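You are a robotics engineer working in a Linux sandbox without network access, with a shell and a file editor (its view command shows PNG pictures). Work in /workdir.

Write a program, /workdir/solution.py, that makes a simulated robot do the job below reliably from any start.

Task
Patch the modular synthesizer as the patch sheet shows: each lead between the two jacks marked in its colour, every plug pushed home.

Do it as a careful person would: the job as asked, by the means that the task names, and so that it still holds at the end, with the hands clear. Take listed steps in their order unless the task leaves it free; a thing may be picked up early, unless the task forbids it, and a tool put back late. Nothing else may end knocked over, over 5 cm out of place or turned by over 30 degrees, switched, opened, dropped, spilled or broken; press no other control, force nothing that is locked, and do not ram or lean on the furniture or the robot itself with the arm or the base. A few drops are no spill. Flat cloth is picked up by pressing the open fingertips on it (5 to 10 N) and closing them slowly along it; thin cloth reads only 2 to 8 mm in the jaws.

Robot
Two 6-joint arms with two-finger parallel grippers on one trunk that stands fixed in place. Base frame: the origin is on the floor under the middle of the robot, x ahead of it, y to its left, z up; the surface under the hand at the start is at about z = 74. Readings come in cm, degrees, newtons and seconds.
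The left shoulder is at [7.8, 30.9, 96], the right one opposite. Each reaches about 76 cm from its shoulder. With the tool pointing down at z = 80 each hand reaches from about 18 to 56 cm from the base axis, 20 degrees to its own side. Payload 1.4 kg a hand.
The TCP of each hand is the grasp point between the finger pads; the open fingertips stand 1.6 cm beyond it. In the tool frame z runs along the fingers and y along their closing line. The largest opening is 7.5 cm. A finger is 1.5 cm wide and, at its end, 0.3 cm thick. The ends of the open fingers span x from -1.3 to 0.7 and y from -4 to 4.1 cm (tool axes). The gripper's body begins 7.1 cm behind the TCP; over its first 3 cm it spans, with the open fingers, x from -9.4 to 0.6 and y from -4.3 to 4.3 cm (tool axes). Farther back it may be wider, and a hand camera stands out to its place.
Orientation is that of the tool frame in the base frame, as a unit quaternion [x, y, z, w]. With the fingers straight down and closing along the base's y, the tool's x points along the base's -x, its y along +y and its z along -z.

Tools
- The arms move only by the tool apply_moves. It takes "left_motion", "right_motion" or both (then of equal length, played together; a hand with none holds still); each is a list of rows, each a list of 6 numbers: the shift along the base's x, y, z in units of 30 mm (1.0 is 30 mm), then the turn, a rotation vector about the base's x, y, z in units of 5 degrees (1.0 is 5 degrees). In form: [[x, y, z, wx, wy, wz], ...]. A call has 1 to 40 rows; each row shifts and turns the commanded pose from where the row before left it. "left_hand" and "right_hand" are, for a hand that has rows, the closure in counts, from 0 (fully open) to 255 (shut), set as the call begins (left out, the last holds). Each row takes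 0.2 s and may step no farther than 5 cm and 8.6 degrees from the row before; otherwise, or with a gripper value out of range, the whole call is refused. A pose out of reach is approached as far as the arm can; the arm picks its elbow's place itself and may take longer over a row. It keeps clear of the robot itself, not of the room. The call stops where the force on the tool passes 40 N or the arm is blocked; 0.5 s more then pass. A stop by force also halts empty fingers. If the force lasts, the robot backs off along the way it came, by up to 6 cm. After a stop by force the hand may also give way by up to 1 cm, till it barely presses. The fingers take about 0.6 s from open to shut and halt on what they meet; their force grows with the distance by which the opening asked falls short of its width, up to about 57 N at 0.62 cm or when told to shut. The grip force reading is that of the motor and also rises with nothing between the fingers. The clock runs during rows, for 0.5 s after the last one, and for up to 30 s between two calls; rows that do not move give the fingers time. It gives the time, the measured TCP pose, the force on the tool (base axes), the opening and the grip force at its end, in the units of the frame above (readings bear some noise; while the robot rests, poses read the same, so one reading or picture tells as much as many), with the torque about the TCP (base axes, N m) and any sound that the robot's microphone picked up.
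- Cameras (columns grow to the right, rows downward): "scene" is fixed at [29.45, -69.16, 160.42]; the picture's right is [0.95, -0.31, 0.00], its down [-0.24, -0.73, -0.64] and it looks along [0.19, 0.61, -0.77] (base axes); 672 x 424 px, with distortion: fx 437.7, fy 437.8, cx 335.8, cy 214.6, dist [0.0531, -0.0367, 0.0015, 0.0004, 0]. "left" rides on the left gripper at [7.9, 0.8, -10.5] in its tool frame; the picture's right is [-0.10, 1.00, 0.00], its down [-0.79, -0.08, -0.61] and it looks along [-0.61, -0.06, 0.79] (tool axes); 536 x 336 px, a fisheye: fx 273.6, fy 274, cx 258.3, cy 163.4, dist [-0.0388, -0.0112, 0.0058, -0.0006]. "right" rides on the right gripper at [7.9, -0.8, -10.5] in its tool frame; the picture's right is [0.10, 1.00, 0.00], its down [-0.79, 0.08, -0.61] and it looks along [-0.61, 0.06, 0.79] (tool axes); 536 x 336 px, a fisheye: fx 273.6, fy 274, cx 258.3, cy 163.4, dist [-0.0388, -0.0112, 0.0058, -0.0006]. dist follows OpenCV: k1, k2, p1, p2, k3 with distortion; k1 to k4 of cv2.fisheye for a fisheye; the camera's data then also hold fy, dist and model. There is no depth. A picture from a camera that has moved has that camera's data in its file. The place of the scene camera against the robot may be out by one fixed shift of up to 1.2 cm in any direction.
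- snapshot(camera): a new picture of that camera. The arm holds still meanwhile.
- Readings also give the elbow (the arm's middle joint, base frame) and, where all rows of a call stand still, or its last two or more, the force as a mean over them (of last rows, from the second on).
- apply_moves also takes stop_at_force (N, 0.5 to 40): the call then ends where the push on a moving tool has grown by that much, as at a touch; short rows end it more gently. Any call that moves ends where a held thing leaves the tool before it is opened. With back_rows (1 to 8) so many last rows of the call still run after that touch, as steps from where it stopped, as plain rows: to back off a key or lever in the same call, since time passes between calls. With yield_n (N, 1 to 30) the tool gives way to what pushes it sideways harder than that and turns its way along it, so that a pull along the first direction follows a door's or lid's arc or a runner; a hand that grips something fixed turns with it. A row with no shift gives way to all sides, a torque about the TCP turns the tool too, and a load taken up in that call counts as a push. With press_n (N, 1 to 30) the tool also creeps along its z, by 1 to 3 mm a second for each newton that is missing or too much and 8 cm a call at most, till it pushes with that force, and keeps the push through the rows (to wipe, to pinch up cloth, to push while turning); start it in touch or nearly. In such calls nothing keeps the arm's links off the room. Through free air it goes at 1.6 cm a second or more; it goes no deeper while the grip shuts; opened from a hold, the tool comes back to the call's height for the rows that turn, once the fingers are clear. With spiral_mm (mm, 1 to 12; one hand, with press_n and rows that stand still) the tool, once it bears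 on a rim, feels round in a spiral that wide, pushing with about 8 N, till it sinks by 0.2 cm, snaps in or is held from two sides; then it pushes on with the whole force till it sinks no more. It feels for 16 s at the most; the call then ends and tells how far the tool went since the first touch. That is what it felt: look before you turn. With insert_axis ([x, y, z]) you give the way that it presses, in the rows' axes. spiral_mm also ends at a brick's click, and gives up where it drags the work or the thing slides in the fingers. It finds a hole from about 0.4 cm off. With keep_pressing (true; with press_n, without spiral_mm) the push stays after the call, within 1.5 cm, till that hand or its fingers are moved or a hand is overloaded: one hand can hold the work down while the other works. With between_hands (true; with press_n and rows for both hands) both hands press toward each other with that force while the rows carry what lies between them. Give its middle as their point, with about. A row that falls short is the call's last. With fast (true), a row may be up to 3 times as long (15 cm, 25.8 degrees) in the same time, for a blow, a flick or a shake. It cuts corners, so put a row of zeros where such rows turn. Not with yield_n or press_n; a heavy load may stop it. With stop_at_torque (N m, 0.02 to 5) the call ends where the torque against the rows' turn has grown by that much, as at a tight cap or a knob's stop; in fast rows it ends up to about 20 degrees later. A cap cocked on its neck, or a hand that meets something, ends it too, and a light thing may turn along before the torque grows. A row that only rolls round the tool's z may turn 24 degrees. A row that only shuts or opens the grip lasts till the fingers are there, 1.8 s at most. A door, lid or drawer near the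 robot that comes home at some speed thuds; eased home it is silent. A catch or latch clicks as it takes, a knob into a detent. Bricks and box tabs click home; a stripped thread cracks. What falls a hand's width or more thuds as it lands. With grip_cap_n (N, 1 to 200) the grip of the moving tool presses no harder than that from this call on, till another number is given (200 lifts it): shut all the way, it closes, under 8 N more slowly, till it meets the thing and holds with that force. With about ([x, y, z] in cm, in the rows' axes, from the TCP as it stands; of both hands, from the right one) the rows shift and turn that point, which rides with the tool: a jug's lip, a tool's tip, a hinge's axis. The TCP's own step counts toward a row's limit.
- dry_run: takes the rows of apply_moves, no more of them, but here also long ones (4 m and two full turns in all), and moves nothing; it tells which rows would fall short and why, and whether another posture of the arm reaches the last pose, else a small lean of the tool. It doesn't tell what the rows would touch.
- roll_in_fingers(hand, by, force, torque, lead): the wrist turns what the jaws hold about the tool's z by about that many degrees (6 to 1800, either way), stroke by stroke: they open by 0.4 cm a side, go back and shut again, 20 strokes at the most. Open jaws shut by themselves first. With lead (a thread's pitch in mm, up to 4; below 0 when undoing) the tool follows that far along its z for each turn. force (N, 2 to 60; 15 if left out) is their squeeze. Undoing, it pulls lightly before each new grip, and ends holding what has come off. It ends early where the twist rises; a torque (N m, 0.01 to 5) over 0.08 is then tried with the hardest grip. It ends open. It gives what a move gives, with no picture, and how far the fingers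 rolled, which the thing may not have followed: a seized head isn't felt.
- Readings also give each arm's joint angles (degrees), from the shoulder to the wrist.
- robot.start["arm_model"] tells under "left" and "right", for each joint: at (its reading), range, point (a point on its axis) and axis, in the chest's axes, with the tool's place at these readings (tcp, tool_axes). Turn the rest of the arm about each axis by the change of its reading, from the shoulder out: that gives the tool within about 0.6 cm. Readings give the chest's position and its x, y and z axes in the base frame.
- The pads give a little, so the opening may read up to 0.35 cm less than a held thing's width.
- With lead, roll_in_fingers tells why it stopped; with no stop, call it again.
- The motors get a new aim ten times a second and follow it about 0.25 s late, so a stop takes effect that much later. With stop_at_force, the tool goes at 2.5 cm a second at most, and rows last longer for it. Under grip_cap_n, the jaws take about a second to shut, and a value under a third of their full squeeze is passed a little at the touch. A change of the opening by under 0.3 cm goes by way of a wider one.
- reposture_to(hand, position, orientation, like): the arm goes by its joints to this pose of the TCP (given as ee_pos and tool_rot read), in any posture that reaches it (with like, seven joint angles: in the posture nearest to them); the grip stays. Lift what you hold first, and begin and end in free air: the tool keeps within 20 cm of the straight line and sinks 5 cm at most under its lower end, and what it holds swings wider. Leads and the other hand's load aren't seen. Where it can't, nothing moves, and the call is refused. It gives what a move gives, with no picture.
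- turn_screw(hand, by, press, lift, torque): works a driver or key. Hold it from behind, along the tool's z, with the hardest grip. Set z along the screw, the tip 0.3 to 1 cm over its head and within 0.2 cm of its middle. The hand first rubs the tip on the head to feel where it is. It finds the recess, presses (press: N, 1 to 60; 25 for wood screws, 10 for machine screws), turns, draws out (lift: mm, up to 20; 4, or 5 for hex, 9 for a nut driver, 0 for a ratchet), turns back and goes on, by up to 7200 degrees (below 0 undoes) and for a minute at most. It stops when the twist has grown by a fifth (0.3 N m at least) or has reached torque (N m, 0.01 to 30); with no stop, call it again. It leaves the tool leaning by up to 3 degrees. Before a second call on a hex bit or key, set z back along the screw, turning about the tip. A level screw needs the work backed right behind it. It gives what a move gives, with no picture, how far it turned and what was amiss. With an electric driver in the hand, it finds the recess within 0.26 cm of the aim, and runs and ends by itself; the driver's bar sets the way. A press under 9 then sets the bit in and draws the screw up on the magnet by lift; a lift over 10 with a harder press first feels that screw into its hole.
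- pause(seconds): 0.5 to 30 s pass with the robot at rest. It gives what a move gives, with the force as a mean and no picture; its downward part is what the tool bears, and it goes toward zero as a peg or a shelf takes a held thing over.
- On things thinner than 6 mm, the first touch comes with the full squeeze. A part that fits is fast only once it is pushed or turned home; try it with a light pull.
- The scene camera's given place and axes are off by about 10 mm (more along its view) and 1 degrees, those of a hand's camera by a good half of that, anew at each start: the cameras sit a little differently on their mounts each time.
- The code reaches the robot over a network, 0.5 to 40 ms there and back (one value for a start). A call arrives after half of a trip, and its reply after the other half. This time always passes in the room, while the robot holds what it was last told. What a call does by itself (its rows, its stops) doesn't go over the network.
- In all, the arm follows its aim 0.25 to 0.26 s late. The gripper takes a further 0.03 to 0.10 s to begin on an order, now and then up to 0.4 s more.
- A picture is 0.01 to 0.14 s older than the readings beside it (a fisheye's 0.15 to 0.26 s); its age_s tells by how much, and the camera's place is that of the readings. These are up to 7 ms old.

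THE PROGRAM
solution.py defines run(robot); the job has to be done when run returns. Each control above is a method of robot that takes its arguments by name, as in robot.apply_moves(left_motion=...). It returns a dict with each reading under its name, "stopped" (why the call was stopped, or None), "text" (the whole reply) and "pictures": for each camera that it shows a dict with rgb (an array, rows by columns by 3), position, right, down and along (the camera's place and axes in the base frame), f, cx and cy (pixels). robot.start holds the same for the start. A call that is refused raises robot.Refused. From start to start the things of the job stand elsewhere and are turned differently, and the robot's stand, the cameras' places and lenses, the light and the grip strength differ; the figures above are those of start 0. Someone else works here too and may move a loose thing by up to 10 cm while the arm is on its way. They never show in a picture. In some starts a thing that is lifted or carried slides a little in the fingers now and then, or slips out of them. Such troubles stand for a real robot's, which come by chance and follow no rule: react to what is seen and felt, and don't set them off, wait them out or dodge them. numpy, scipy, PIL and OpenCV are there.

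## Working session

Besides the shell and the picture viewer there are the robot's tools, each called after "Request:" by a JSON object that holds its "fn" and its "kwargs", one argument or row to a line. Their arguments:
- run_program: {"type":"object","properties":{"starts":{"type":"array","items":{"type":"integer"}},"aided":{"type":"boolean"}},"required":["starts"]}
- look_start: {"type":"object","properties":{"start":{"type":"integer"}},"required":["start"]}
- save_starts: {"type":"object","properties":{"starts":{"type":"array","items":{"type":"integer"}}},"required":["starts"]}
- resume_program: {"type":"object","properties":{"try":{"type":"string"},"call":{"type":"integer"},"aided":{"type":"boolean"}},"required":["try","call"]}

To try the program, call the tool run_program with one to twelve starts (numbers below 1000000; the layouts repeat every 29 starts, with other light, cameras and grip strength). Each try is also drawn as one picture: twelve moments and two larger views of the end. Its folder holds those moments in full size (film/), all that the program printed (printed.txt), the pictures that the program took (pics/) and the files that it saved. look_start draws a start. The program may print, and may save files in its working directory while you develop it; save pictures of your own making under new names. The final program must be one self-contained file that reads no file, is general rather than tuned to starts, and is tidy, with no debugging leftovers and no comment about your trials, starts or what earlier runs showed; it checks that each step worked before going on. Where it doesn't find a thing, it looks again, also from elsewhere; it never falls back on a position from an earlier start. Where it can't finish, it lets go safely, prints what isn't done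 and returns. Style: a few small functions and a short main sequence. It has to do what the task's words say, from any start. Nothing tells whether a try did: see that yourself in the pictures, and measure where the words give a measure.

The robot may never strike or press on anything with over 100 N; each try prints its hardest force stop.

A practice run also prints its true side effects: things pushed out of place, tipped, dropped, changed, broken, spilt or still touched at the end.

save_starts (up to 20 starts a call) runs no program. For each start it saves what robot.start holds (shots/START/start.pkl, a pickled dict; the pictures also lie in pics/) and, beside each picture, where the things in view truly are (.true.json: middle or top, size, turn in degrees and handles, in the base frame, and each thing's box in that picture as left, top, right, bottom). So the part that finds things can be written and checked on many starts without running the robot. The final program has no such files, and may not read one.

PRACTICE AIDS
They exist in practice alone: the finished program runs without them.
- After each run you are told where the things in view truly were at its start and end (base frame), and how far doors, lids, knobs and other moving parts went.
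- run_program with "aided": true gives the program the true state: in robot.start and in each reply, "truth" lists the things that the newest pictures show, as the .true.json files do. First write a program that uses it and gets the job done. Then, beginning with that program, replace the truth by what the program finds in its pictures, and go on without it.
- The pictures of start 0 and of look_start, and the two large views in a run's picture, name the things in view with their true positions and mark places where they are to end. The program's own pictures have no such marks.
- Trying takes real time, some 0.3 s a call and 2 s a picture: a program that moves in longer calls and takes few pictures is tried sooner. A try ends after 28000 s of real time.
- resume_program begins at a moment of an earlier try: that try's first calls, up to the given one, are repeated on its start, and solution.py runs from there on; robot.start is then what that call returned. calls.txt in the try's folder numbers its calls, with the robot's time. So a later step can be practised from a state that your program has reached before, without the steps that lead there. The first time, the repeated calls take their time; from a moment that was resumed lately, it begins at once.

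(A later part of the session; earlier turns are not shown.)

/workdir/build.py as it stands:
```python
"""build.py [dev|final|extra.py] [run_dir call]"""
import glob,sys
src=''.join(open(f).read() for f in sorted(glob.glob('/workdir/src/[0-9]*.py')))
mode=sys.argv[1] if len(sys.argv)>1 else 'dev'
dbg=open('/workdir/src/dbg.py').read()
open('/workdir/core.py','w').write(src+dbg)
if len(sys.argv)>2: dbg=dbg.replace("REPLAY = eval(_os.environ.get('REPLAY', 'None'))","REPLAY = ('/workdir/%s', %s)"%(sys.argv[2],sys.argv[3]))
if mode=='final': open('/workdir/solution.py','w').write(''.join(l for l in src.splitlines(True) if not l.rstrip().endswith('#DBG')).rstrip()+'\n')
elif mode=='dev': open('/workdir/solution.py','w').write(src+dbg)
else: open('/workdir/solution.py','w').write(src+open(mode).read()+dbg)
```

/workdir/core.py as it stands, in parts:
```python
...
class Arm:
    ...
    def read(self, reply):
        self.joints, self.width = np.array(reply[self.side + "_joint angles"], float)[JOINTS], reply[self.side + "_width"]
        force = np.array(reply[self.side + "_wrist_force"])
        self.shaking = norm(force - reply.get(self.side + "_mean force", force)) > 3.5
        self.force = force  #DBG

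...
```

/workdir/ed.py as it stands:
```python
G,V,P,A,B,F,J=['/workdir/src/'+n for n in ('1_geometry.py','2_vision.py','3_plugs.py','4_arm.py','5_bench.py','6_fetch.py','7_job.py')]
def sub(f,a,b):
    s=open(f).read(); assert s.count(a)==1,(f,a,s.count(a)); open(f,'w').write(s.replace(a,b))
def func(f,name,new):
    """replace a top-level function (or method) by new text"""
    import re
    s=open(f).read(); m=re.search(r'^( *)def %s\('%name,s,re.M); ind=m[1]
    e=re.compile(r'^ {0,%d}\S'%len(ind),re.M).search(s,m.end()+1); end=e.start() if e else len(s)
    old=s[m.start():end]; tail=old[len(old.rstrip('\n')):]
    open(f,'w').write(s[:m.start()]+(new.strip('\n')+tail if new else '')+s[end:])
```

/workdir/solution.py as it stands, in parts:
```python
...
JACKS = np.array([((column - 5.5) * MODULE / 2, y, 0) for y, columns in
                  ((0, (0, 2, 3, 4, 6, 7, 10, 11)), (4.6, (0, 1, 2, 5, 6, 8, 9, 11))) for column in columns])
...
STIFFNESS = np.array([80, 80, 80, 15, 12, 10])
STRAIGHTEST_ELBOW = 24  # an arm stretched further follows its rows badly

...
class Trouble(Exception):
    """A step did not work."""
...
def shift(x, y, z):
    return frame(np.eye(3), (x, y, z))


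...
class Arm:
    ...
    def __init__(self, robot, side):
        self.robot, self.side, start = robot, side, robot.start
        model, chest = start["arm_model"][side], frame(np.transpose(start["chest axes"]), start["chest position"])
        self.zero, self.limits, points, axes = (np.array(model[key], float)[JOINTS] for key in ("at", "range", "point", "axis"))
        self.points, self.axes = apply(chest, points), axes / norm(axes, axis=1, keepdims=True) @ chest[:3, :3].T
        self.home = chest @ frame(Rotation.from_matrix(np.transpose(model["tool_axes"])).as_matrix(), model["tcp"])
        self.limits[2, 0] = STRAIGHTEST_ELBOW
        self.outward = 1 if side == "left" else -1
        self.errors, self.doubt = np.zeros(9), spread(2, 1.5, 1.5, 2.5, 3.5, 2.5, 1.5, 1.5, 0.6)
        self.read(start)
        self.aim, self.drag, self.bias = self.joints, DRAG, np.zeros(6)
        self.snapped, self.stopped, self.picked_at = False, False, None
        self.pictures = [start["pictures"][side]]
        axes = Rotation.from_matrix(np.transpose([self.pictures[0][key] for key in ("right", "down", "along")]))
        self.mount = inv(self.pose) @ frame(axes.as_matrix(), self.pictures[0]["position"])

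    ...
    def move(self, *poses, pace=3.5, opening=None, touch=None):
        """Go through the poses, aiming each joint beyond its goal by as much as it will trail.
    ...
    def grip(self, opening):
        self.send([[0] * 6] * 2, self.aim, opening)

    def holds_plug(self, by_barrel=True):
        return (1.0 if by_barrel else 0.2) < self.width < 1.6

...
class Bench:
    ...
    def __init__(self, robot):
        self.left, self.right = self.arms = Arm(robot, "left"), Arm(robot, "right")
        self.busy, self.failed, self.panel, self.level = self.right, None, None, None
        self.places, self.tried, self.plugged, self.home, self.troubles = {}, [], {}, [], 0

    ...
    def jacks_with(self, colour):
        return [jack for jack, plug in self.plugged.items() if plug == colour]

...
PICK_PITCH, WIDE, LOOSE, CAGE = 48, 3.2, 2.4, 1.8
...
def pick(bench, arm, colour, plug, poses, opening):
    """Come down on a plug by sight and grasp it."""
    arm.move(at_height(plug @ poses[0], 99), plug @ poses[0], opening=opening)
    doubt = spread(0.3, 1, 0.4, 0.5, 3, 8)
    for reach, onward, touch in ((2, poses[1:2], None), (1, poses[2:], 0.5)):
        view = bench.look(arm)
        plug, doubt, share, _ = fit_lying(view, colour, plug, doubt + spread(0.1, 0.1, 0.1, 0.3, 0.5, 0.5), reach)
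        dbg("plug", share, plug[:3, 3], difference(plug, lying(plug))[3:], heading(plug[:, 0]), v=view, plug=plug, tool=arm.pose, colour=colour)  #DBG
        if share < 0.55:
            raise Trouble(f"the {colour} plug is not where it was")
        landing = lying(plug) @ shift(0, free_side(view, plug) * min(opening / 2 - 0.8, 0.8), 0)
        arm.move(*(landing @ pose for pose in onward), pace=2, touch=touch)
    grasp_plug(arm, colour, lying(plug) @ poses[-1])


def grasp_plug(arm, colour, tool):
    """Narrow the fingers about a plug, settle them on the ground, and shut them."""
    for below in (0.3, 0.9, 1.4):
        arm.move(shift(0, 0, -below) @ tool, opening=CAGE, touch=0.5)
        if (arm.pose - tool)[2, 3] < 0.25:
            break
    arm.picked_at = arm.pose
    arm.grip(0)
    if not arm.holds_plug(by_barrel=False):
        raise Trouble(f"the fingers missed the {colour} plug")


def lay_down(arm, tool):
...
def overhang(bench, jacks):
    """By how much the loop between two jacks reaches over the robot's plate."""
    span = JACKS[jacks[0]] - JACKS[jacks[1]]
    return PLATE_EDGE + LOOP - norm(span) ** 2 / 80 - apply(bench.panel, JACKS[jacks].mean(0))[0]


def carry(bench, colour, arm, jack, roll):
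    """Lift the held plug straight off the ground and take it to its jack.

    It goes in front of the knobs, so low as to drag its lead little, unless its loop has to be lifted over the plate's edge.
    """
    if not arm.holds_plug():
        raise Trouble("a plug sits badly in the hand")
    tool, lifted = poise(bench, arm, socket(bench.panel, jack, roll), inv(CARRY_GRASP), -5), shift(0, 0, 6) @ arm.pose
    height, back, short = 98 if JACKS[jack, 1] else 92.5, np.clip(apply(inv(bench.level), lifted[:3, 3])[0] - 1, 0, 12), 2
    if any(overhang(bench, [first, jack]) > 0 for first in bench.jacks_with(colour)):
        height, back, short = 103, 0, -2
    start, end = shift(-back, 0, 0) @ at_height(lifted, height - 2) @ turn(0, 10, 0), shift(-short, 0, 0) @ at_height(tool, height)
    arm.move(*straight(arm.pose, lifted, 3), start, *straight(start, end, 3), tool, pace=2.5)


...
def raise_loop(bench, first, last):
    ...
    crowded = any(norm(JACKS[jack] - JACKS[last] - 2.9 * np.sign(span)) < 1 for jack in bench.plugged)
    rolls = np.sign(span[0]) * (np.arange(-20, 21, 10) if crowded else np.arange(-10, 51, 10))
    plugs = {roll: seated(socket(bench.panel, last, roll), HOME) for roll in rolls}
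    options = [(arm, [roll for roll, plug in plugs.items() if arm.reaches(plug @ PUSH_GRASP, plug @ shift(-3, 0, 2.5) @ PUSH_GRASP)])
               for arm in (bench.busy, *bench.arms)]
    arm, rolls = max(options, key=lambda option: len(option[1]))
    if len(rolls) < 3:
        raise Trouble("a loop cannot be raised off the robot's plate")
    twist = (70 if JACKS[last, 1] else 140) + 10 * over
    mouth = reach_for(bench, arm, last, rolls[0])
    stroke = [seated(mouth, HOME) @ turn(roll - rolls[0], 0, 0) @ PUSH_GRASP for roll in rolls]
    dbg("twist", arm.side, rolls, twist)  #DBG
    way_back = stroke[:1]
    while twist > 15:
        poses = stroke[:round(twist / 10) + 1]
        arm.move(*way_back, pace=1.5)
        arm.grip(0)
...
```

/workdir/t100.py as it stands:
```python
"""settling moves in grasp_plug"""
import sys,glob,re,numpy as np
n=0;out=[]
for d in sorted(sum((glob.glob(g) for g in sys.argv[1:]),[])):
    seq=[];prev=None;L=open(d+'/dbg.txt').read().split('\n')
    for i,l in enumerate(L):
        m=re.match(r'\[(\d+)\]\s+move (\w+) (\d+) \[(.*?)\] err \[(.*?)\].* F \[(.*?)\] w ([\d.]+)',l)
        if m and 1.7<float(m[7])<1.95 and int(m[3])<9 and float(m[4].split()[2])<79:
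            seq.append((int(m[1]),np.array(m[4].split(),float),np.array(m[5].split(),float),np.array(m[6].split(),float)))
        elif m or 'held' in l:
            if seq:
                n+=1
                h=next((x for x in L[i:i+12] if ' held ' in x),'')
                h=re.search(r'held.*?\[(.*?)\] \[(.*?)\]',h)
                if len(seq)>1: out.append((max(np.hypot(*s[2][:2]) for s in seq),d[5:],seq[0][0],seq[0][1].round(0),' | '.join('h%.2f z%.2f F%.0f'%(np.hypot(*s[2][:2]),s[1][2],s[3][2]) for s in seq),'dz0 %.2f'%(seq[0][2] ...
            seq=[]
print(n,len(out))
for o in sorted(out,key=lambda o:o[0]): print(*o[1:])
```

```bash
cd /workdir && python3 t100.py 'runs/029*' 'runs/030*' 'runs/032*' 'runs/033*' 'runs/040*' 'runs/041*' > tmp/t100.txt; head -1 tmp/t100.txt; python3 - <<'E'
import re,numpy as np
rows=[]
for l in open('/workdir/tmp/t100.txt').read().split('\n')[1:]:
    z=[float(x) for x in re.findall(r' z([\d.]+)',l)]; h=[float(x) for x in re.findall(r'h([\d.]+) z',l)]
    if z: rows.append((z[0]-z[-1],z[0]-z[1],h,l))
print(np.percentile([r[0] for r in rows],[10,50,75,90,97]))
for r in sorted(rows)[-28:]: print('%.2f'%r[0],r[3])
E
```

```text
902 118
[0.04   0.09   0.11   0.163  0.2298]
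0.12 033_start268 136 [48. -5. 77.] h0.48 z76.65 F4 | h0.62 z76.58 F6 | h0.88 z76.53 F7 dz0 0.34  1.06 -0.02  0.95
0.12 041_start308 229 [ 43. -12.  77.] h0.16 z76.65 F4 | h0.55 z76.57 F6 | h0.86 z76.53 F8 dz0 0.41  1.66 -0.01  0.99
0.12 033_start258 352 [44. 42. 77.] h0.54 z76.81 F7 | h1.01 z76.72 F10 | h1.57 z76.69 F10 dz0 0.43 0.25 0.32 0.97
0.12 040_start331 205 [50. -6. 77.] h0.46 z76.56 F4 | h0.75 z76.44 F4 dz0 0.32  1.13 -0.    0.94
0.13 033_start242 366 [44. 20. 77.] h0.30 z76.69 F7 | h1.14 z76.66 F6 | h1.33 z76.56 F10 dz0 0.29 -0.09  0.01  0.92
0.13 040_start301 290 [44. 37. 77.] h0.53 z76.64 F5 | h0.96 z76.60 F7 | h1.44 z76.51 F7 dz0 0.29  1.97 -0.    0.92
0.13 033_start249 201 [ 50. -11.  77.] h0.39 z76.72 F4 | h0.71 z76.65 F4 | h0.89 z76.59 F6 dz0 0.47  1.44 -0.05  0.91
0.13 040_start307 219 [ 50. -11.  76.] h0.33 z76.36 F4 | h0.77 z76.28 F6 | h0.91 z76.23 F6 dz0 0.34 1.74 0.04 0.9 
0.13 040_start308 415 [39. 42. 77.] h0.86 z76.85 F5 | h1.23 z76.72 F7 dz0 0.35  1.57 -0.05  0.66
0.13 041_start350 146 [ 33. -24.  77.] h0.20 z77.37 F4 | h0.55 z77.37 F5 | h0.99 z77.24 F6 dz0 0.48  1.41 -0.02  0.92
0.14 033_start257 345 [50. 50. 77.] h0.60 z76.60 F6 | h0.99 z76.60 F6 | h1.08 z76.46 F9 dz0 0.49 1.52 0.   0.93
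0.14 041_start342 426 [42. 57. 77.] h0.59 z76.61 F5 | h1.04 z76.54 F7 | h1.27 z76.47 F10 dz0 0.34  2.25 -0.03  0.7 
0.14 041_start326 197 [50. -8. 77.] h0.42 z77.08 F4 | h0.88 z76.94 F5 dz0 0.36  1.17 -0.01  0.93
0.15 033_start239 148 [48. -4. 77.] h0.24 z76.62 F4 | h0.75 z76.63 F6 | h0.65 z76.47 F8 dz0 0.26  1.08 -0.03  0.93
0.16 033_start242 183 [ 49. -31.  77.] h0.46 z76.72 F5 | h0.62 z76.56 F6 dz0 0.35 0.86 0.   0.96
0.16 041_start308 420 [39. 43. 77.] h0.63 z76.90 F6 | h0.92 z76.81 F8 | h1.60 z76.74 F12 dz0 0.34  2.14 -0.06  0.67
0.17 041_start350 216 [ 38. -10.  77.] h0.38 z76.70 F3 | h0.56 z76.61 F5 | h0.86 z76.53 F7 dz0 0.44  0.8  -0.02  0.98
0.18 041_start354 412 [38. -8. 77.] h0.50 z77.33 F4 | h0.80 z77.15 F5 dz0 0.37  1.36 -0.03  0.95
0.18 041_start354 376 [43. -8. 77.] h0.28 z77.17 F2 | h0.83 z77.13 F4 | h0.73 z76.99 F7 dz0 0.43  0.96 -0.03  0.92
0.18 033_start240 103 [ 37. -20.  78.] h0.48 z77.73 F3 | h0.75 z77.65 F5 | h0.89 z77.55 F6 dz0 0.45  1.32 -0.01  0.96
0.19 041_start325 398 [36. -7. 77.] h0.61 z77.17 F4 | h0.82 z76.98 F5 dz0 0.36  1.47 -0.03  0.91
0.20 040_start308 347 [ 43. -21.  78.] h0.40 z77.72 F3 | h0.55 z77.50 F4 | h0.78 z77.52 F6 dz0 0.49  1.62 -0.05  0.97
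0.21 040_start339 157 [47. -5. 77.] h0.22 z76.69 F3 | h0.61 z76.64 F5 | h0.81 z76.48 F6 dz0 0.35  1.06 -0.01  0.92
0.22 041_start366 137 [ 38. -25.  78.] h0.09 z77.52 F4 | h0.31 z77.30 F4 dz0 0.30  0.46 -0.02  0.93
0.24 041_start350 329 [ 34. -19.  77.] h0.24 z77.48 F3 | h0.47 z77.27 F4 | h0.69 z77.24 F5 dz0 0.53  0.99 -0.01  0.92
0.28 041_start350 250 [ 35. -11.  77.] h0.39 z76.94 F4 | h0.67 z76.74 F6 | h0.79 z76.66 F8 dz0 0.52 1.16 0.01 1.07
0.52 033_start234 133 [ 34. -25.  78.] h0.31 z77.90 F3 | h0.45 z77.38 F4 dz0 0.63 0.56 0.01 0.94
0.60 033_start257 181 [ 49. -18.  77.] h0.24 z77.26 F3 | h0.32 z76.66 F4 dz0 0.58  0.72 -0.02  1.18
```

```bash
cd /workdir && python3 - <<'E'
from ed import *
sub(J,"twist = (70 if JACKS[last, 1] else 140) + 10 * over","twist, bench.raised = (70 if JACKS[last, 1] else 155) + 9 * over, True")
sub(J,"if any(overhang(bench, [first, jack]) > 0 for first in bench.jacks_with(colour)):","if any(bench.raised or overhang(bench, [first, jack]) > 0 for first in bench.jacks_with(colour)):")
sub(J,"It goes in front of the knobs, so low as to drag its lead little, unless its loop has to be lifted over the plate's edge.","It goes in front of the knobs, so low as to drag its lead little, unless its loop has to clear the plate or raised loops.")
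sub(B,"self.busy, self.failed, self.panel, self.level = self.right, None, None, None","self.busy, self.failed, self.panel, self.level, self.raised = self.right, None, None, None, False")
sub(G,"STRAIGHTEST_ELBOW = 24  # an arm stretched further follows its rows badly","ELBOW_RANGE = 24, 167  # a straighter arm follows its rows badly, and one folded further comes too near the robot")
sub(A,"self.limits[2, 0] = STRAIGHTEST_ELBOW","self.limits[2] = ELBOW_RANGE")
func(F,"grasp_plug",'''def grasp_plug(arm, colour, tool):
    """Narrow the fingers about a plug, lower them until they are on the ground or slide along it, and shut them."""
    for below in (0.3, 0.9, 1.4):
        arm.move(shift(0, 0, -below) @ tool, opening=CAGE, touch=0.5)
        miss = (arm.pose - tool)[:3, 3]
        if miss[2] < 0.25 or norm(miss[:2]) > 0.45:
            break
    arm.picked_at = arm.pose
    arm.grip(0)
    if not arm.holds_plug(by_barrel=False):
        raise Trouble(f"the fingers missed the {colour} plug")
''')
E
python3 build.py dev && cp -r src src_042 && sed -n '/^def grasp_plug/,/^def lay_down/p' solution.py; cat t51.py | head -30; timeout 550 python3 t51.py 'runs/041*' | tail -20
```

```text
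def grasp_plug(arm, colour, tool):
    """Narrow the fingers about a plug, lower them until they are on the ground or slide along it, and shut them."""
    for below in (0.3, 0.9, 1.4):
        arm.move(shift(0, 0, -below) @ tool, opening=CAGE, touch=0.5)
        miss = (arm.pose - tool)[:3, 3]
        if miss[2] < 0.25 or norm(miss[:2]) > 0.45:
            break
    arm.picked_at = arm.pose
    arm.grip(0)
    if not arm.holds_plug(by_barrel=False):
        raise Trouble(f"the fingers missed the {colour} plug")


def lay_down(arm, tool):
"""re-plan the recorded picks with the present planner"""
from t31 import *
import core,glob,time
from multiprocessing import Pool
SH=dict(red=[8,10],blue=[9,13],green=[11,12],orange=[14,15],yellow=[2,4],purple=[5,6])
def one(d):
    said=[]; core.dbg=lambda *a,**k:said.append(a)
    for _,b,_,_ in paths(d): pass
    log,rec=load_run(d); out=d[5:]+' x%.0f y%.0f:'%tuple(b.panel[:2,3]); colour=None; RO={}; fresh=False
    for l in open(d+'/dbg.txt'):
        w=l.split(); n=int(w[0][1:-1]) if l[0]=='[' else 0
        if n>560: break
        if w[1]=='places': b.places={c:[b.level@shift(*p,75.6) for p in P] for c,P in eval(l[l.index('{'):]).items()}
        if w[1]=='lookout' and w[2]!='all' and w[-1]!='0': colour=w[2]; fresh=True; view=view_of(rec,[x for x in log if x[0]=='lookout' and x[1]==n][-1][2]['v'])
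        if w[1]=='HOME': b.plugged[int(w[3])]=w[2]
        if w[1]=='plan' and fresh:
            fresh=False; v=[float(x) for x in re.findall(r'-?\d+\.?\d*',l[l.index('plan'):])]; plug=b.level@shift(*v[:3]); plug=shift(*plug[:3,3])@turn(0,0,v[3])
            for a in b.arms:
                for j in SH[colour]:
                    if (a,j) not in RO: RO[a,j]=roll_at(b,a,j)
            routes=[(a,j,RO[a,j]) for a in b.arms for j in SH[colour] if RO[a,j] is not None and j not in b.plugged]
            t=time.time(); c=plan(b,plug,routes); s=' %s(%.0f,%.0f,h%.0f)'%(colour[0],v[0],v[1],v[3])
            if c:
                way=core._WAY[id(c[1])]
                if way[1]: out+=s+'%s%s;'%(c[0][0].side[0].upper(),way)
            else:
                spot=next((s for s in free_spots(b,view,colour,plug) if plan(b,s,routes,1.5,[0])),None)
                if spot is None: out+=s+'NOSPOT;'; continue
                try: awkward_grasp(b,plug,spot,b.arms); a=said[-1]; out+=s+'RELAY %s m%s a%s y%s r%s p%s t%s'%(a[1][0],a[3],a[5],a[7],a[9],a[11],a[13])+' to(%.0f,%.0f,h%.0f) %.0fs;'%(*apply(inv(b.level),spot[:3,3])[:2],a[15],time.time()-t)
                except Trouble: out+=s+'NOGRASP;'
041_start308 x36 y14: y(5,25,h24)L(0, -8); b(6,-26,h-30)L(0, 8); g(2,29,h54)L(0, -15);
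041_start321 x31 y14: b(8,-26,h-32)L(0, 8); g(-0,30,h59)L(5, -15);
041_start322 x34 y24: g(3,28,h59)L(0, -15);
041_start325 x33 y26: y(4,23,h2)L(0, -8); b(4,-24,h-33)L(0, 22); g(-3,28,h64)RELAY l m0.3 a0 y0 r0 p0 t0 to(2,28,h-2) 0s;
041_start326 x48 y20: y(1,24,h28)L(0, -15); g(-6,30,h71)L(0, -22);
041_start332 x37 y26: y(8,23,h-0)L(-5, -8); b(4,-26,h-32)L(0, 8); g(1,28,h56)L(0, -15);
041_start341 x37 y25: y(9,26,h24)L(0, -8); b(1,-23,h-30)L(0, 30); g(3,28,h54)L(0, -15);
041_start342 x39 y26: y(4,23,h-1)L(0, -8); g(0,30,h55)L(0, -15);
041_start350 x31 y14: b(6,-24,h-31)L(-5, 15); g(-1,28,h62)RELAY l m0.3 a0 y0 r0 p0 t0 to(4,28,h-5) 0s;
041_start351 x34 y24: g(0,29,h68)L(-5, -15);
041_start354 x33 y26: y(4,24,h2)L(0, -8); b(2,-23,h-34)RELAY l m0.3 a0 y0 r0 p0 t0 to(6,-24,h-2) 0s; g(0,29,h59)L(0, -15);
041_start366 x36 y14: b(4,-25,h-32)L(0, 8); g(-2,28,h61)L(5, -22); g(-2,27,h63)L(10, -30);
```

Request:
{"fn": "run_program", "kwargs": {
  "starts": [308,325,366,337,370,371,372,379,380,383,356,363],
  "aided": true
}}

```text
start 308: the program ran to its end; ended at 865 s after 447 calls; force stops 0; side effects: none; picture: runs/042_start308/film.png
truly, at the start (base frame, cm): red patch lead middle [31.5, 49.0, 75.2]; red plug middle [46.1, 51.1, 75.6], turned -90.0 degrees; red plug middle [46.1, 46.9, 75.6], turned -90.0 degrees; blue patch lead middle [33.3, -12.0, 75.2]; blue plug middle [47.8, -9.6, 75.6], turned -89.0 degrees; blue plug middle [47.9, -13.8, 75.6], turned -89.0 degrees; yellow patch lead middle [31.5, 40.6, 75.2]; yellow plug middle [46.1, 42.7, 75.6], turned -90.0 degrees; yellow plug middle [46.1, 38.5, 75.6], turned -90.0 degrees; green patch lead middle [31.5, 57.4, 75.2]; green plug middle [46.1, 59.5, 75.6], turned -90.0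 degrees; green plug middle [46.1, 55.3, 75.6], turned -90.0 degrees; purple patch lead middle [33.7, -28.8, 75.2]; purple plug middle [48.2, -26.4, 75.6], turned -89.0 degrees; purple plug middle [48.3, -30.6, 75.6], turned -89.0 degrees; orange patch lead middle [33.5, -20.4, 75.2]
truly, at the end (base frame, cm): red patch lead middle [27.4, 27.0, 88.6]; red plug middle [39.2, 24.8, 83.4], turned -36.0 degrees; red plug middle [39.0, 30.6, 83.4], turned -90.0 degrees; blue patch lead middle [29.6, 17.1, 88.7]; blue plug middle [39.9, 7.4, 83.4], turned -97.0 degrees; blue plug middle [39.1, 27.7, 83.4], turned -142.0 degrees; yellow patch lead middle [24.5, 16.6, 87.2]; yellow plug middle [35.9, 13.1, 80.7], turned 84.0 degrees; yellow plug middle [35.5, 21.7, 80.8], turned -81.0 degrees; green patch lead middle [27.8, 15.6, 89.3]; green plug middle [39.7, 13.2, 83.4], turned -87.0 degrees; green plug middle [39.6, 16.1, 83.4], turned -98.0 degrees; purple patch lead middle [25.5, 5.5, 88.8]; purple plug middle [36.4, 1.5, 80.7], turned -98.0 degrees; purple plug middle [36.0, 10.1, 80.7], turned 57.0 degrees; orange patch lead middle [28.4, 1.4, 88.8]
Every lead is patched and home.
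real time 1132 s, cpu 89 s

start 325: the program ran to its end; ended at 1081 s after 542 calls; force stops 0; side effects: none; picture: runs/042_start325/film.png
truly, at the start (base frame, cm): red patch lead middle [26.5, 59.0, 75.2]; red plug middle [41.1, 61.1, 75.6], turned -90.0 degrees; red plug middle [41.1, 56.9, 75.6], turned -90.0 degrees; blue patch lead middle [29.6, -1.7, 75.2]; blue plug middle [44.1, 0.6, 75.6], turned -89.0 degrees; blue plug middle [44.2, -3.6, 75.6], turned -89.0 degrees; yellow patch lead middle [26.5, 50.6, 75.2]; yellow plug middle [41.1, 52.7, 75.6], turned -90.0 degrees; yellow plug middle [41.1, 48.5, 75.6], turned -90.0 degrees; green patch lead middle [26.5, 67.4, 75.2]; green plug middle [41.1, 69.5, 75.6], turned -90.0 degrees; green plug middle [41.1, 65.3, 75.6], turned -90.0 degrees; purple patch lead middle [29.8, -18.5, 75.2]; purple plug middle [44.4, -16.2, 75.6], turned -89.0 degrees; purple plug middle [44.4, -20.4, 75.6], turned -89.0 degrees; orange patch lead middle [29.7, -10.1, 75.2]
truly, at the end (base frame, cm): red patch lead middle [25.6, 38.0, 88.7]; red plug middle [37.0, 35.4, 83.4], turned 49.0 degrees; red plug middle [37.4, 41.2, 83.4], turned -94.0 degrees; blue patch lead middle [26.8, 28.5, 89.4]; blue plug middle [35.8, 18.0, 83.4], turned -101.0 degrees; blue plug middle [37.2, 38.2, 83.4], turned -147.0 degrees; yellow patch lead middle [22.6, 30.4, 89.3]; yellow plug middle [32.4, 24.1, 80.7], turned 155.0 degrees; yellow plug middle [33.1, 32.7, 80.7], turned -88.0 degrees; green patch lead middle [25.0, 26.2, 91.2]; green plug middle [36.2, 23.8, 83.4], turned 49.0 degrees; green plug middle [36.4, 26.7, 83.4], turned -92.0 degrees; purple patch lead middle [21.0, 17.1, 88.0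]; purple plug middle [31.6, 12.5, 80.7], turned -98.0 degrees; purple plug middle [32.2, 21.2, 80.7], turned 27.0 degrees; orange patch lead middle [23.9, 13.8, 88.7]
Every lead is patched and home.
real time 1364 s, cpu 90 s

start 366: the program ran to its end; ended at 905 s after 467 calls; force stops 0; side effects: none; picture: runs/042_start366/film.png
truly, at the start (base frame, cm): red patch lead middle [31.5, 49.0, 75.2]; red plug middle [46.1, 51.1, 75.6], turned -90.0 degrees; red plug middle [46.1, 46.9, 75.6], turned -90.0 degrees; blue patch lead middle [33.3, -12.0, 75.2]; blue plug middle [47.8, -9.6, 75.6], turned -89.0 degrees; blue plug middle [47.9, -13.8, 75.6], turned -89.0 degrees; yellow patch lead middle [31.5, 40.6, 75.2]; yellow plug middle [46.1, 42.7, 75.6], turned -90.0 degrees; yellow plug middle [46.1, 38.5, 75.6], turned -90.0 degrees; green patch lead middle [31.5, 57.4, 75.2]; green plug middle [46.1, 59.5, 75.6], turned -90.0 degrees; green plug middle [46.1, 55.3, 75.6], turned -90.0 degrees; purple patch lead middle [33.7, -28.8, 75.2]; purple plug middle [48.2, -26.4, 75.6], turned -89.0 degrees; purple plug middle [48.3, -30.6, 75.6], turned -89.0 degrees; orange patch lead middle [33.5, -20.4, 75.2]
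truly, at the end (base frame, cm): red patch lead middle [27.4, 27.0, 88.4]; red plug middle [39.2, 24.8, 83.4], turned -35.0 degrees; red plug middle [39.0, 30.6, 83.4], turned -80.0 degrees; blue patch lead middle [29.7, 17.1, 88.7]; blue plug middle [39.9, 7.4, 83.4], turned -95.0 degrees; blue plug middle [39.1, 27.7, 83.4], turned -134.0 degrees; yellow patch lead middle [24.6, 16.7, 87.6]; yellow plug middle [35.9, 13.1, 80.7], turned 123.0 degrees; yellow plug middle [35.6, 21.7, 80.7], turned -83.0 degrees; green patch lead middle [27.9, 16.3, 89.0]; green plug middle [39.6, 13.2, 83.4], turned -93.0 degrees; green plug middle [39.6, 16.1, 83.4], turned -81.0 degrees; purple patch lead middle [25.3, 5.5, 88.3]; purple plug middle [36.3, 1.5, 80.7], turned -91.0 degrees; purple plug middle [36.0, 10.2, 80.7], turned 71.0 degrees; orange patch lead middle [28.3, 1.5, 88.6]
Every lead is patched and home.
real time 1209 s, cpu 92 s

start 337: the program ran to its end; ended at 879 s after 468 calls; force stops 0; side effects: none; picture: runs/042_start337/film.png
truly, at the start (base frame, cm): red patch lead middle [31.5, 49.0, 75.2]; red plug middle [46.1, 51.1, 75.6], turned -90.0 degrees; red plug middle [46.1, 46.9, 75.6], turned -90.0 degrees; blue patch lead middle [33.3, -12.0, 75.2]; blue plug middle [47.8, -9.6, 75.6], turned -89.0 degrees; blue plug middle [47.9, -13.8, 75.6], turned -89.0 degrees; yellow patch lead middle [31.5, 40.6, 75.2]; yellow plug middle [46.1, 42.7, 75.6], turned -90.0 degrees; yellow plug middle [46.1, 38.5, 75.6], turned -90.0 degrees; green patch lead middle [31.5, 57.4, 75.2]; green plug middle [46.1, 59.5, 75.6], turned -90.0 degrees; green plug middle [46.1, 55.3, 75.6], turned -90.0 degrees; purple patch lead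 middle [33.7, -28.8, 75.2]; purple plug middle [48.2, -26.4, 75.6], turned -89.0 degrees; purple plug middle [48.3, -30.6, 75.6], turned -89.0 degrees; orange patch lead middle [33.5, -20.4, 75.2]
truly, at the end (base frame, cm): red patch lead middle [27.4, 26.7, 88.6]; red plug middle [39.2, 24.8, 83.4], turned -36.0 degrees; red plug middle [39.0, 30.6, 83.4], turned -78.0 degrees; blue patch lead middle [29.6, 17.1, 88.5]; blue plug middle [39.9, 7.4, 83.4], turned -98.0 degrees; blue plug middle [39.1, 27.7, 83.4], turned -138.0 degrees; yellow patch lead middle [24.5, 16.8, 87.2]; yellow plug middle [35.9, 13.1, 80.7], turned 79.0 degrees; yellow plug middle [35.6, 21.7, 80.7], turned -82.0 degrees; green patch lead middle [27.9, 16.2, 88.9]; green plug middle [39.6, 13.2, 83.4], turned -48.0 degrees; green plug middle [39.5, 16.1, 83.4], turned -79.0 degrees; purple patch lead middle [25.3, 5.5, 88.2]; purple plug middle [36.3, 1.5, 80.7], turned -90.0 degrees; purple plug middle [36.0, 10.1, 80.7], turned 82.0 degrees; orange patch lead middle [28.4, 1.3, 87.9]
Every lead is patched and home.
real time 1234 s, cpu 89 s

start 370: the program ran to its end; ended at 869 s after 450 calls; force stops 0; side effects: none; picture: runs/042_start370/film.png
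truly, at the start (base frame, cm): red patch lead middle [31.5, 59.0, 75.2]; red plug middle [46.1, 61.1, 75.6], turned -90.0 degrees; red plug middle [46.1, 56.9, 75.6], turned -90.0 degrees; blue patch lead middle [34.2, -0.2, 75.2]; blue plug middle [48.9, 1.5, 75.6], turned -91.0 degrees; blue plug middle [48.8, -2.7, 75.6], turned -91.0 degrees; yellow patch lead middle [31.5, 50.6, 75.2]; yellow plug middle [46.1, 52.7, 75.6], turned -90.0 degrees; yellow plug middle [46.1, 48.5, 75.6], turned -90.0 degrees; green patch lead middle [31.5, 67.4, 75.2]; green plug middle [46.1, 69.5, 75.6], turned -90.0 degrees; green plug middle [46.1, 65.3, 75.6], turned -90.0 degrees; purple patch lead middle [33.8, -17.0, 75.2]; purple plug middle [48.4, -15.3, 75.6], turned -91.0 degrees; purple plug middle [48.3, -19.5, 75.6], turned -91.0 degrees; orange patch lead middle [34.0, -8.6, 75.2]
truly, at the end (base frame, cm): red patch lead middle [27.0, 37.3, 88.6]; red plug middle [38.9, 35.5, 83.4], turned -36.0 degrees; red plug middle [38.5, 41.2, 83.4], turned -77.0 degrees; blue patch lead middle [29.4, 27.6, 88.8]; blue plug middle [39.9, 18.1, 83.4], turned -93.0 degrees; blue plug middle [38.7, 38.4, 83.4], turned -157.0 degrees; yellow patch lead middle [24.5, 27.1, 87.7]; yellow plug middle [35.8, 23.7, 80.7], turned 127.0 degrees; yellow plug middle [35.3, 32.3, 80.7], turned -84.0 degrees; green patch lead middle [27.7, 26.6, 89.3]; green plug middle [39.6, 23.9, 83.4], turned -71.0 degrees; green plug middle [39.4, 26.8, 83.4], turned -87.0 degrees; purple patch lead middle [25.4, 15.9, 88.4]; purple plug middle [36.5, 12.1, 80.7], turned -116.0 degrees; purple plug middle [36.0, 20.7, 80.7], turned 58.0 degrees; orange patch lead middle [28.5, 11.8, 88.7]
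Every lead is patched and home.
real time 1092 s, cpu 83 s

start 371: the program ran to its end; ended at 913 s after 467 calls; force stops 0; side effects: none; picture: runs/042_start371/film.png
truly, at the start (base frame, cm): red patch lead middle [32.1, 59.1, 75.2]; red plug middle [46.7, 61.1, 75.6], turned -90.0 degrees; red plug middle [46.7, 56.9, 75.6], turned -90.0 degrees; blue patch lead middle [31.5, -0.6, 75.2]; blue plug middle [46.1, 1.5, 75.6], turned -90.0 degrees; blue plug middle [46.1, -2.7, 75.6], turned -90.0 degrees; yellow patch lead middle [32.0, 50.7, 75.2]; yellow plug middle [46.7, 52.7, 75.6], turned -90.0 degrees; yellow plug middle [46.6, 48.5, 75.6], turned -90.0 degrees; green patch lead middle [32.2, 67.5, 75.2]; green plug middle [46.8, 69.5, 75.6], turned -90.0 degrees; green plug middle [46.7, 65.3, 75.6], turned -90.0 degrees; purple patch lead middle [31.5, -17.4, 75.2]; purple plug middle [46.1, -15.3, 75.6], turned -90.0 degrees; purple plug middle [46.1, -19.5, 75.6], turned -90.0 degrees; orange patch lead middle [31.5, -9.0, 75.2]
truly, at the end (base frame, cm): red patch lead middle [31.0, 39.6, 89.3]; red plug middle [42.3, 35.5, 83.4], turned -41.0 degrees; red plug middle [42.8, 41.2, 83.4], turned -89.0 degrees; blue patch lead middle [32.1, 28.9, 88.3]; blue plug middle [40.9, 18.2, 83.4], turned -97.0 degrees; blue plug middle [42.5, 38.3, 83.4], turned -85.0 degrees; yellow patch lead middle [26.7, 28.8, 87.0]; yellow plug middle [37.6, 24.2, 80.7], turned 101.0 degrees; yellow plug middle [38.3, 32.9, 80.7], turned -88.0 degrees; green patch lead middle [29.8, 27.2, 89.0]; green plug middle [41.4, 23.9, 83.4], turned -48.0 degrees; green plug middle [41.6, 26.8, 83.4], turned -100.0 degrees; purple patch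 lead middle [26.2, 17.8, 88.1]; purple plug middle [36.7, 12.7, 80.7], turned -107.0 degrees; purple plug middle [37.4, 21.3, 80.7], turned 34.0 degrees; orange patch lead middle [28.7, 13.4, 88.5]
Every lead is patched and home.
real time 1154 s, cpu 91 s

start 372: the program ran to its end; ended at 891 s after 471 calls; force stops 0; side effects: none; picture: runs/042_start372/film.png
truly, at the start (base frame, cm): red patch lead middle [31.5, 49.0, 75.2]; red plug middle [46.1, 51.1, 75.6], turned -90.0 degrees; red plug middle [46.1, 46.9, 75.6], turned -90.0 degrees; blue patch lead middle [31.0, -11.4, 75.2]; blue plug middle [45.5, -8.7, 75.6], turned -88.0 degrees; blue plug middle [45.7, -12.9, 75.6], turned -88.0 degrees; yellow patch lead middle [31.5, 40.6, 75.2]; yellow plug middle [46.1, 42.7, 75.6], turned -90.0 degrees; yellow plug middle [46.1, 38.5, 75.6], turned -90.0 degrees; green patch lead middle [31.5, 57.4, 75.2]; green plug middle [46.1, 59.5, 75.6], turned -90.0 degrees; green plug middle [46.1, 55.3, 75.6], turned -90.0 degrees; purple patch lead middle [31.8, -28.2, 75.2]; purple plug middle [46.3, -25.5, 75.6], turned -88.0 degrees; purple plug middle [46.4, -29.6, 75.6], turned -88.0 degrees; orange patch lead middle [31.4, -19.8, 75.2]
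truly, at the end (base frame, cm): red patch lead middle [28.7, 28.6, 89.1]; red plug middle [40.3, 25.9, 83.4], turned -35.0 degrees; red plug middle [40.4, 31.7, 83.4], turned -92.0 degrees; blue patch lead middle [30.5, 18.8, 88.8]; blue plug middle [40.2, 8.6, 83.4], turned -97.0 degrees; blue plug middle [40.4, 28.8, 83.4], turned -134.0 degrees; yellow patch lead middle [25.4, 18.6, 87.5]; yellow plug middle [36.5, 14.4, 80.7], turned 82.0 degrees; yellow plug middle [36.6, 23.1, 80.7], turned -90.0 degrees; green patch lead middle [28.6, 17.7, 89.3]; green plug middle [40.2, 14.4, 83.4], turned -82.0 degrees; green plug middle [40.3, 17.2, 83.4], turned -94.0 degrees; purple patch lead middle [25.4, 7.2, 88.0]; purple plug middle [36.4, 2.8, 80.7], turned -92.0 degrees; purple plug middle [36.4, 11.5, 80.7], turned 55.0 degrees; orange patch lead middle [28.4, 3.1, 88.5]
Every lead is patched and home.
real time 1179 s, cpu 87 s

start 379: the program ran to its end; ended at 1067 s after 549 calls; force stops 0; side effects: none; picture: runs/042_start379/film.png
truly, at the start (base frame, cm): red patch lead middle [28.2, 48.4, 75.2]; red plug middle [42.7, 51.1, 75.6], turned -88.0 degrees; red plug middle [42.9, 46.9, 75.6], turned -88.0 degrees; blue patch lead middle [26.8, -12.9, 75.2]; blue plug middle [41.1, -9.3, 75.6], turned -84.0 degrees; blue plug middle [41.5, -13.5, 75.6], turned -84.0 degrees; yellow patch lead middle [28.5, 40.0, 75.2]; yellow plug middle [43.0, 42.7, 75.6], turned -88.0 degrees; yellow plug middle [43.2, 38.5, 75.6], turned -88.0 degrees; green patch lead middle [27.9, 56.8, 75.2]; green plug middle [42.4, 59.5, 75.6], turned -88.0 degrees; green plug middle [42.6, 55.3, 75.6], turned -88.0 degrees; purple patch lead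 middle [28.4, -29.6, 75.2]; purple plug middle [42.8, -26.1, 75.6], turned -84.0 degrees; purple plug middle [43.2, -30.2, 75.6], turned -84.0 degrees; orange patch lead middle [27.6, -21.3, 75.2]
truly, at the end (base frame, cm): red patch lead middle [22.7, 27.5, 89.1]; red plug middle [34.1, 24.7, 83.4], turned 76.0 degrees; red plug middle [34.4, 30.4, 83.4], turned -93.0 degrees; blue patch lead middle [24.2, 17.9, 89.7]; blue plug middle [33.3, 7.3, 83.4], turned -91.0 degrees; blue plug middle [34.3, 27.5, 83.4], turned 146.0 degrees; yellow patch lead middle [19.5, 18.6, 89.1]; yellow plug middle [29.8, 13.3, 80.7], turned 157.0 degrees; yellow plug middle [30.3, 21.9, 80.7], turned -90.0 degrees; green patch lead middle [21.9, 15.4, 89.7]; green plug middle [33.6, 13.1, 83.4], turned 25.0 degrees; green plug middle [33.7, 16.0, 83.4], turned -94.0 degrees; purple patch lead middle [18.7, 5.9, 88.7]; purple plug middle [29.3, 1.7, 80.7], turned -99.0 degrees; purple plug middle [29.7, 10.3, 80.7], turned -13.0 degrees; orange patch lead middle [21.5, 2.6, 89.1]
Every lead is patched and home.
real time 1453 s, cpu 90 s

start 380: the program ran to its end; ended at 1007 s after 519 calls; force stops 0; side effects: none; picture: runs/042_start380/film.png
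truly, at the start (base frame, cm): red patch lead middle [26.5, 59.0, 75.2]; red plug middle [41.1, 61.1, 75.6], turned -90.0 degrees; red plug middle [41.1, 56.9, 75.6], turned -90.0 degrees; blue patch lead middle [27.9, -4.2, 75.2]; blue plug middle [41.9, 0.5, 75.6], turned -80.0 degrees; blue plug middle [42.6, -3.7, 75.6], turned -80.0 degrees; yellow patch lead middle [26.5, 50.6, 75.2]; yellow plug middle [41.1, 52.7, 75.6], turned -90.0 degrees; yellow plug middle [41.1, 48.5, 75.6], turned -90.0 degrees; green patch lead middle [26.5, 67.4, 75.2]; green plug middle [41.1, 69.5, 75.6], turned -90.0 degrees; green plug middle [41.1, 65.3, 75.6], turned -90.0 degrees; purple patch lead middle [30.9, -20.7, 75.2]; purple plug middle [44.9, -16.1, 75.6], turned -80.0 degrees; purple plug middle [45.6, -20.2, 75.6], turned -80.0 degrees; orange patch lead middle [29.4, -12.5, 75.2]
truly, at the end (base frame, cm): red patch lead middle [24.7, 36.1, 88.9]; red plug middle [36.4, 35.1, 83.4], turned 76.0 degrees; red plug middle [35.9, 40.8, 83.4], turned -78.0 degrees; blue patch lead middle [27.3, 26.9, 88.9]; blue plug middle [38.0, 17.7, 83.4], turned -88.0 degrees; blue plug middle [36.1, 37.9, 83.4], turned -126.0 degrees; yellow patch lead middle [22.3, 26.4, 87.8]; yellow plug middle [33.7, 23.2, 80.7], turned 146.0 degrees; yellow plug middle [32.9, 31.8, 80.7], turned -86.0 degrees; green patch lead middle [25.6, 24.9, 89.9]; green plug middle [37.5, 23.5, 83.4], turned 5.0 degrees; green plug middle [37.2, 26.4, 83.4], turned -89.0 degrees; purple patch lead middle [23.5, 14.9, 88.3]; purple plug middle [34.8, 11.6, 80.7], turned -93.0 degrees; purple plug middle [33.9, 20.2, 80.8], turned 73.0 degrees; orange patch lead middle [26.9, 11.7, 89.2]
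Every lead is patched and home.
real time 1321 s, cpu 84 s

start 383: the program ran to its end; ended at 1050 s after 524 calls; force stops 0; side effects: none; picture: runs/042_start383/film.png
truly, at the start (base frame, cm): red patch lead middle [26.5, 59.0, 75.2]; red plug middle [41.1, 61.1, 75.6], turned -90.0 degrees; red plug middle [41.1, 56.9, 75.6], turned -90.0 degrees; blue patch lead middle [29.6, -1.7, 75.2]; blue plug middle [44.1, 0.6, 75.6], turned -89.0 degrees; blue plug middle [44.2, -3.6, 75.6], turned -89.0 degrees; yellow patch lead middle [26.5, 50.6, 75.2]; yellow plug middle [41.1, 52.7, 75.6], turned -90.0 degrees; yellow plug middle [41.1, 48.5, 75.6], turned -90.0 degrees; green patch lead middle [26.5, 67.4, 75.2]; green plug middle [41.1, 69.5, 75.6], turned -90.0 degrees; green plug middle [41.1, 65.3, 75.6], turned -90.0 degrees; purple patch lead middle [29.8, -18.5, 75.2]; purple plug middle [44.4, -16.2, 75.6], turned -89.0 degrees; purple plug middle [44.4, -20.4, 75.6], turned -89.0 degrees; orange patch lead middle [29.7, -10.1, 75.2]
truly, at the end (base frame, cm): red patch lead middle [25.6, 38.0, 88.9]; red plug middle [37.0, 35.4, 83.4], turned 49.0 degrees; red plug middle [37.4, 41.2, 83.4], turned -90.0 degrees; blue patch lead middle [26.7, 28.8, 89.0]; blue plug middle [35.8, 18.1, 83.4], turned -101.0 degrees; blue plug middle [37.2, 38.3, 83.4], turned -152.0 degrees; yellow patch lead middle [21.8, 29.0, 88.0]; yellow plug middle [32.4, 24.1, 80.7], turned 102.0 degrees; yellow plug middle [33.1, 32.7, 80.7], turned -85.0 degrees; green patch lead middle [24.8, 26.5, 90.4]; green plug middle [36.2, 23.8, 83.4], turned 32.0 degrees; green plug middle [36.4, 26.7, 83.4], turned -101.0 degrees; purple patch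 lead middle [20.8, 17.3, 87.3]; purple plug middle [31.6, 12.5, 80.7], turned -100.0 degrees; purple plug middle [32.2, 21.2, 80.7], turned 65.0 degrees; orange patch lead middle [23.9, 13.8, 89.1]
Every lead is patched and home.
real time 1401 s, cpu 87 s

start 356: the program ran to its end; ended at 843 s after 447 calls; force stops 0; side effects: none; picture: runs/042_start356/film.png
truly, at the start (base frame, cm): red patch lead middle [31.5, 54.0, 75.2]; red plug middle [46.1, 56.1, 75.6], turned -90.0 degrees; red plug middle [46.1, 51.9, 75.6], turned -90.0 degrees; blue patch lead middle [31.1, -5.9, 75.2]; blue plug middle [45.8, -4.3, 75.6], turned -92.0 degrees; blue plug middle [45.6, -8.5, 75.6], turned -92.0 degrees; yellow patch lead middle [31.5, 45.6, 75.2]; yellow plug middle [46.1, 47.7, 75.6], turned -90.0 degrees; yellow plug middle [46.1, 43.5, 75.6], turned -90.0 degrees; green patch lead middle [31.5, 62.4, 75.2]; green plug middle [46.1, 64.5, 75.6], turned -90.0 degrees; green plug middle [46.1, 60.3, 75.6], turned -90.0 degrees; purple patch lead middle [30.6, -22.7, 75.2]; purple plug middle [45.3, -21.1, 75.6], turned -92.0 degrees; purple plug middle [45.1, -25.3, 75.6], turned -92.0 degrees; orange patch lead middle [30.9, -14.3, 75.2]
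truly, at the end (base frame, cm): red patch lead middle [32.1, 34.9, 89.0]; red plug middle [43.5, 30.8, 83.4], turned -47.0 degrees; red plug middle [44.0, 36.6, 83.4], turned -90.0 degrees; blue patch lead middle [33.0, 24.4, 88.6]; blue plug middle [42.0, 13.5, 83.4], turned -103.0 degrees; blue plug middle [43.7, 33.7, 83.4], turned -138.0 degrees; yellow patch lead middle [27.6, 24.8, 86.0]; yellow plug middle [38.7, 19.6, 80.7], turned -62.0 degrees; yellow plug middle [39.5, 28.2, 80.7], turned -87.0 degrees; green patch lead middle [30.8, 22.2, 89.4]; green plug middle [42.5, 19.3, 83.4], turned -58.0 degrees; green plug middle [42.7, 22.1, 83.4], turned -98.0 degrees; purple patch lead middle [27.0, 13.7, 87.1]; purple plug middle [37.7, 8.0, 80.7], turned -109.0 degrees; purple plug middle [38.5, 16.7, 80.8], turned 71.0 degrees; orange patch lead middle [29.8, 8.9, 88.8]
Every lead is patched and home.
real time 1071 s, cpu 87 s

start 363: the program ran to its end; ended at 898 s after 487 calls; force stops 1, the hardest at 51 N; side effects: sy filter knob was changed; picture: runs/042_start363/film.png
truly, at the start (base frame, cm): red patch lead middle [31.5, 39.0, 75.2]; red plug middle [46.1, 41.1, 75.6], turned -90.0 degrees; red plug middle [46.1, 36.9, 75.6], turned -90.0 degrees; blue patch lead middle [34.4, -19.5, 75.2]; blue plug middle [49.0, -17.7, 75.6], turned -91.0 degrees; blue plug middle [48.9, -21.9, 75.6], turned -91.0 degrees; yellow patch lead middle [31.5, 30.6, 75.2]; yellow plug middle [46.1, 32.7, 75.6], turned -90.0 degrees; yellow plug middle [46.1, 28.5, 75.6], turned -90.0 degrees; green patch lead middle [31.5, 47.4, 75.2]; green plug middle [46.1, 49.5, 75.6], turned -90.0 degrees; green plug middle [46.1, 45.3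, 75.6], turned -90.0 degrees; purple patch lead middle [34.0, -36.3, 75.2]; purple plug middle [48.7, -34.5, 75.6], turned -91.0 degrees; purple plug middle [48.6, -38.7, 75.6], turned -91.0 degrees; orange patch lead middle [34.2, -27.9, 75.2]
truly, at the end (base frame, cm): red patch lead middle [30.9, 18.3, 89.0]; red plug middle [42.6, 15.7, 83.4], turned -51.0 degrees; red plug middle [42.6, 21.5, 83.4], turned -88.0 degrees; blue patch lead middle [32.9, 8.3, 88.5]; blue plug middle [42.5, -1.7, 83.4], turned -101.0 degrees; blue plug middle [42.6, 18.5, 83.4], turned -112.0 degrees; yellow patch lead middle [27.3, 8.5, 85.4]; yellow plug middle [38.8, 4.1, 80.7], turned -78.0 degrees; yellow plug middle [38.8, 12.8, 80.7], turned -79.0 degrees; green patch lead middle [30.7, 6.2, 89.1]; green plug middle [42.5, 4.1, 83.4], turned -84.0 degrees; green plug middle [42.6, 7.0, 83.4], turned -92.0 degrees; purple patch lead middle [27.7, -3.0, 87.9]; purple plug middle [38.8, -7.5, 80.7], turned -100.0 degrees; purple plug middle [38.8, 1.2, 80.7], turned 75.0 degrees; orange patch lead middle [30.8, -7.3, 88.5]
the left arm stopped short
Every lead is patched and home.
real time 1246 s, cpu 98 s
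```

```bash
cd /workdir; grep -H TROUBLE runs/042*/dbg.txt; grep -n '!!' runs/042_start363/dbg.txt | grep -v snap | cut -c1-300; python3 t98.py 'runs/042*' | grep -E "yellow|purple"
```

```text
runs/042_start363/dbg.txt:[211] TROUBLE the left arm stopped short
320:[211]   !! apply_moves stopped in row 27 (left hand): the force on the tool passed its limit at 51 N (the readings are from after the stop); the commanded pose is now the measured one ['stopped in row 27 (left hand): the force on the tool passed its limit at 51 N (the readings are from after the
042_start308 yellow 179 | x15.2 z85.9/85.9 | x15.6 z89.4/90.8 | x15.4 z88.0/89.7
042_start308 purple 178 | x15.5 z85.9/86.5 | x17.1 z92.3/92.3 | x16.9 z91.9/92.4
042_start325 yellow 211 | x12.2 z85.9/86.4 | x15.0 z93.7/94.8 | x14.7 z91.8/93.1
042_start325 purple 215 | x11.2 z86.0/86.4 | x12.5 z90.4/91.5 | x12.1 z90.1/90.6
042_start337 yellow 179 | x15.2 z85.9/85.9 | x15.6 z89.1/90.6 | x15.4 z88.3/89.9
042_start337 purple 178 | x15.5 z85.8/86.1 | x16.7 z90.9/92.4 | x16.6 z90.7/92.1
042_start366 yellow 179 | x15.2 z85.9/86.4 | x16.2 z91.5/91.5 | x15.5 z89.0/90.1
042_start366 purple 178 | x15.5 z85.9/86.3 | x16.7 z91.3/92.4 | x16.5 z90.8/91.9
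042_start370 yellow 179 | x15.0 z85.9/86.5 | x16.0 z91.7/92.2 | x15.4 z89.5/90.6
042_start370 purple 174 | x15.5 z86.0/86.8 | x16.7 z90.9/91.4 | x16.5 z90.6/91.1
042_start371 purple 165 | x16.3 z85.7/86.5 | x17.4 z90.5/91.1 | x17.2 z90.6/90.6
042_start372 yellow 169 | x16.0 z86.1/86.3 | x16.5 z90.1/91.4 | x16.3 z89.1/90.4
042_start372 purple 171 | x15.8 z86.0/86.7 | x16.8 z90.7/91.8 | x16.6 z90.3/91.4
042_start379 yellow 229 | x9.5 z85.9/86.2 | x11.7 z92.7/93.7 | x11.3 z91.5/93.0
042_start379 purple 238 | x9.0 z85.9/86.6 | x10.4 z91.5/92.7 | x10.0 z90.8/91.9
042_start380 yellow 203 | x12.8 z85.9/86.3 | x14.4 z92.3/92.9 | x13.2 z89.7/90.3
042_start380 purple 193 | x13.8 z85.9/86.3 | x15.2 z91.2/92.3 | x15.0 z90.7/92.2
042_start383 yellow 210 | x12.3 z85.9/85.9 | x13.7 z92.1/92.7 | x12.9 z89.8/91.3
042_start383 purple 215 | x11.2 z85.8/86.1 | x12.0 z90.0/91.4 | x11.7 z88.9/90.3
```

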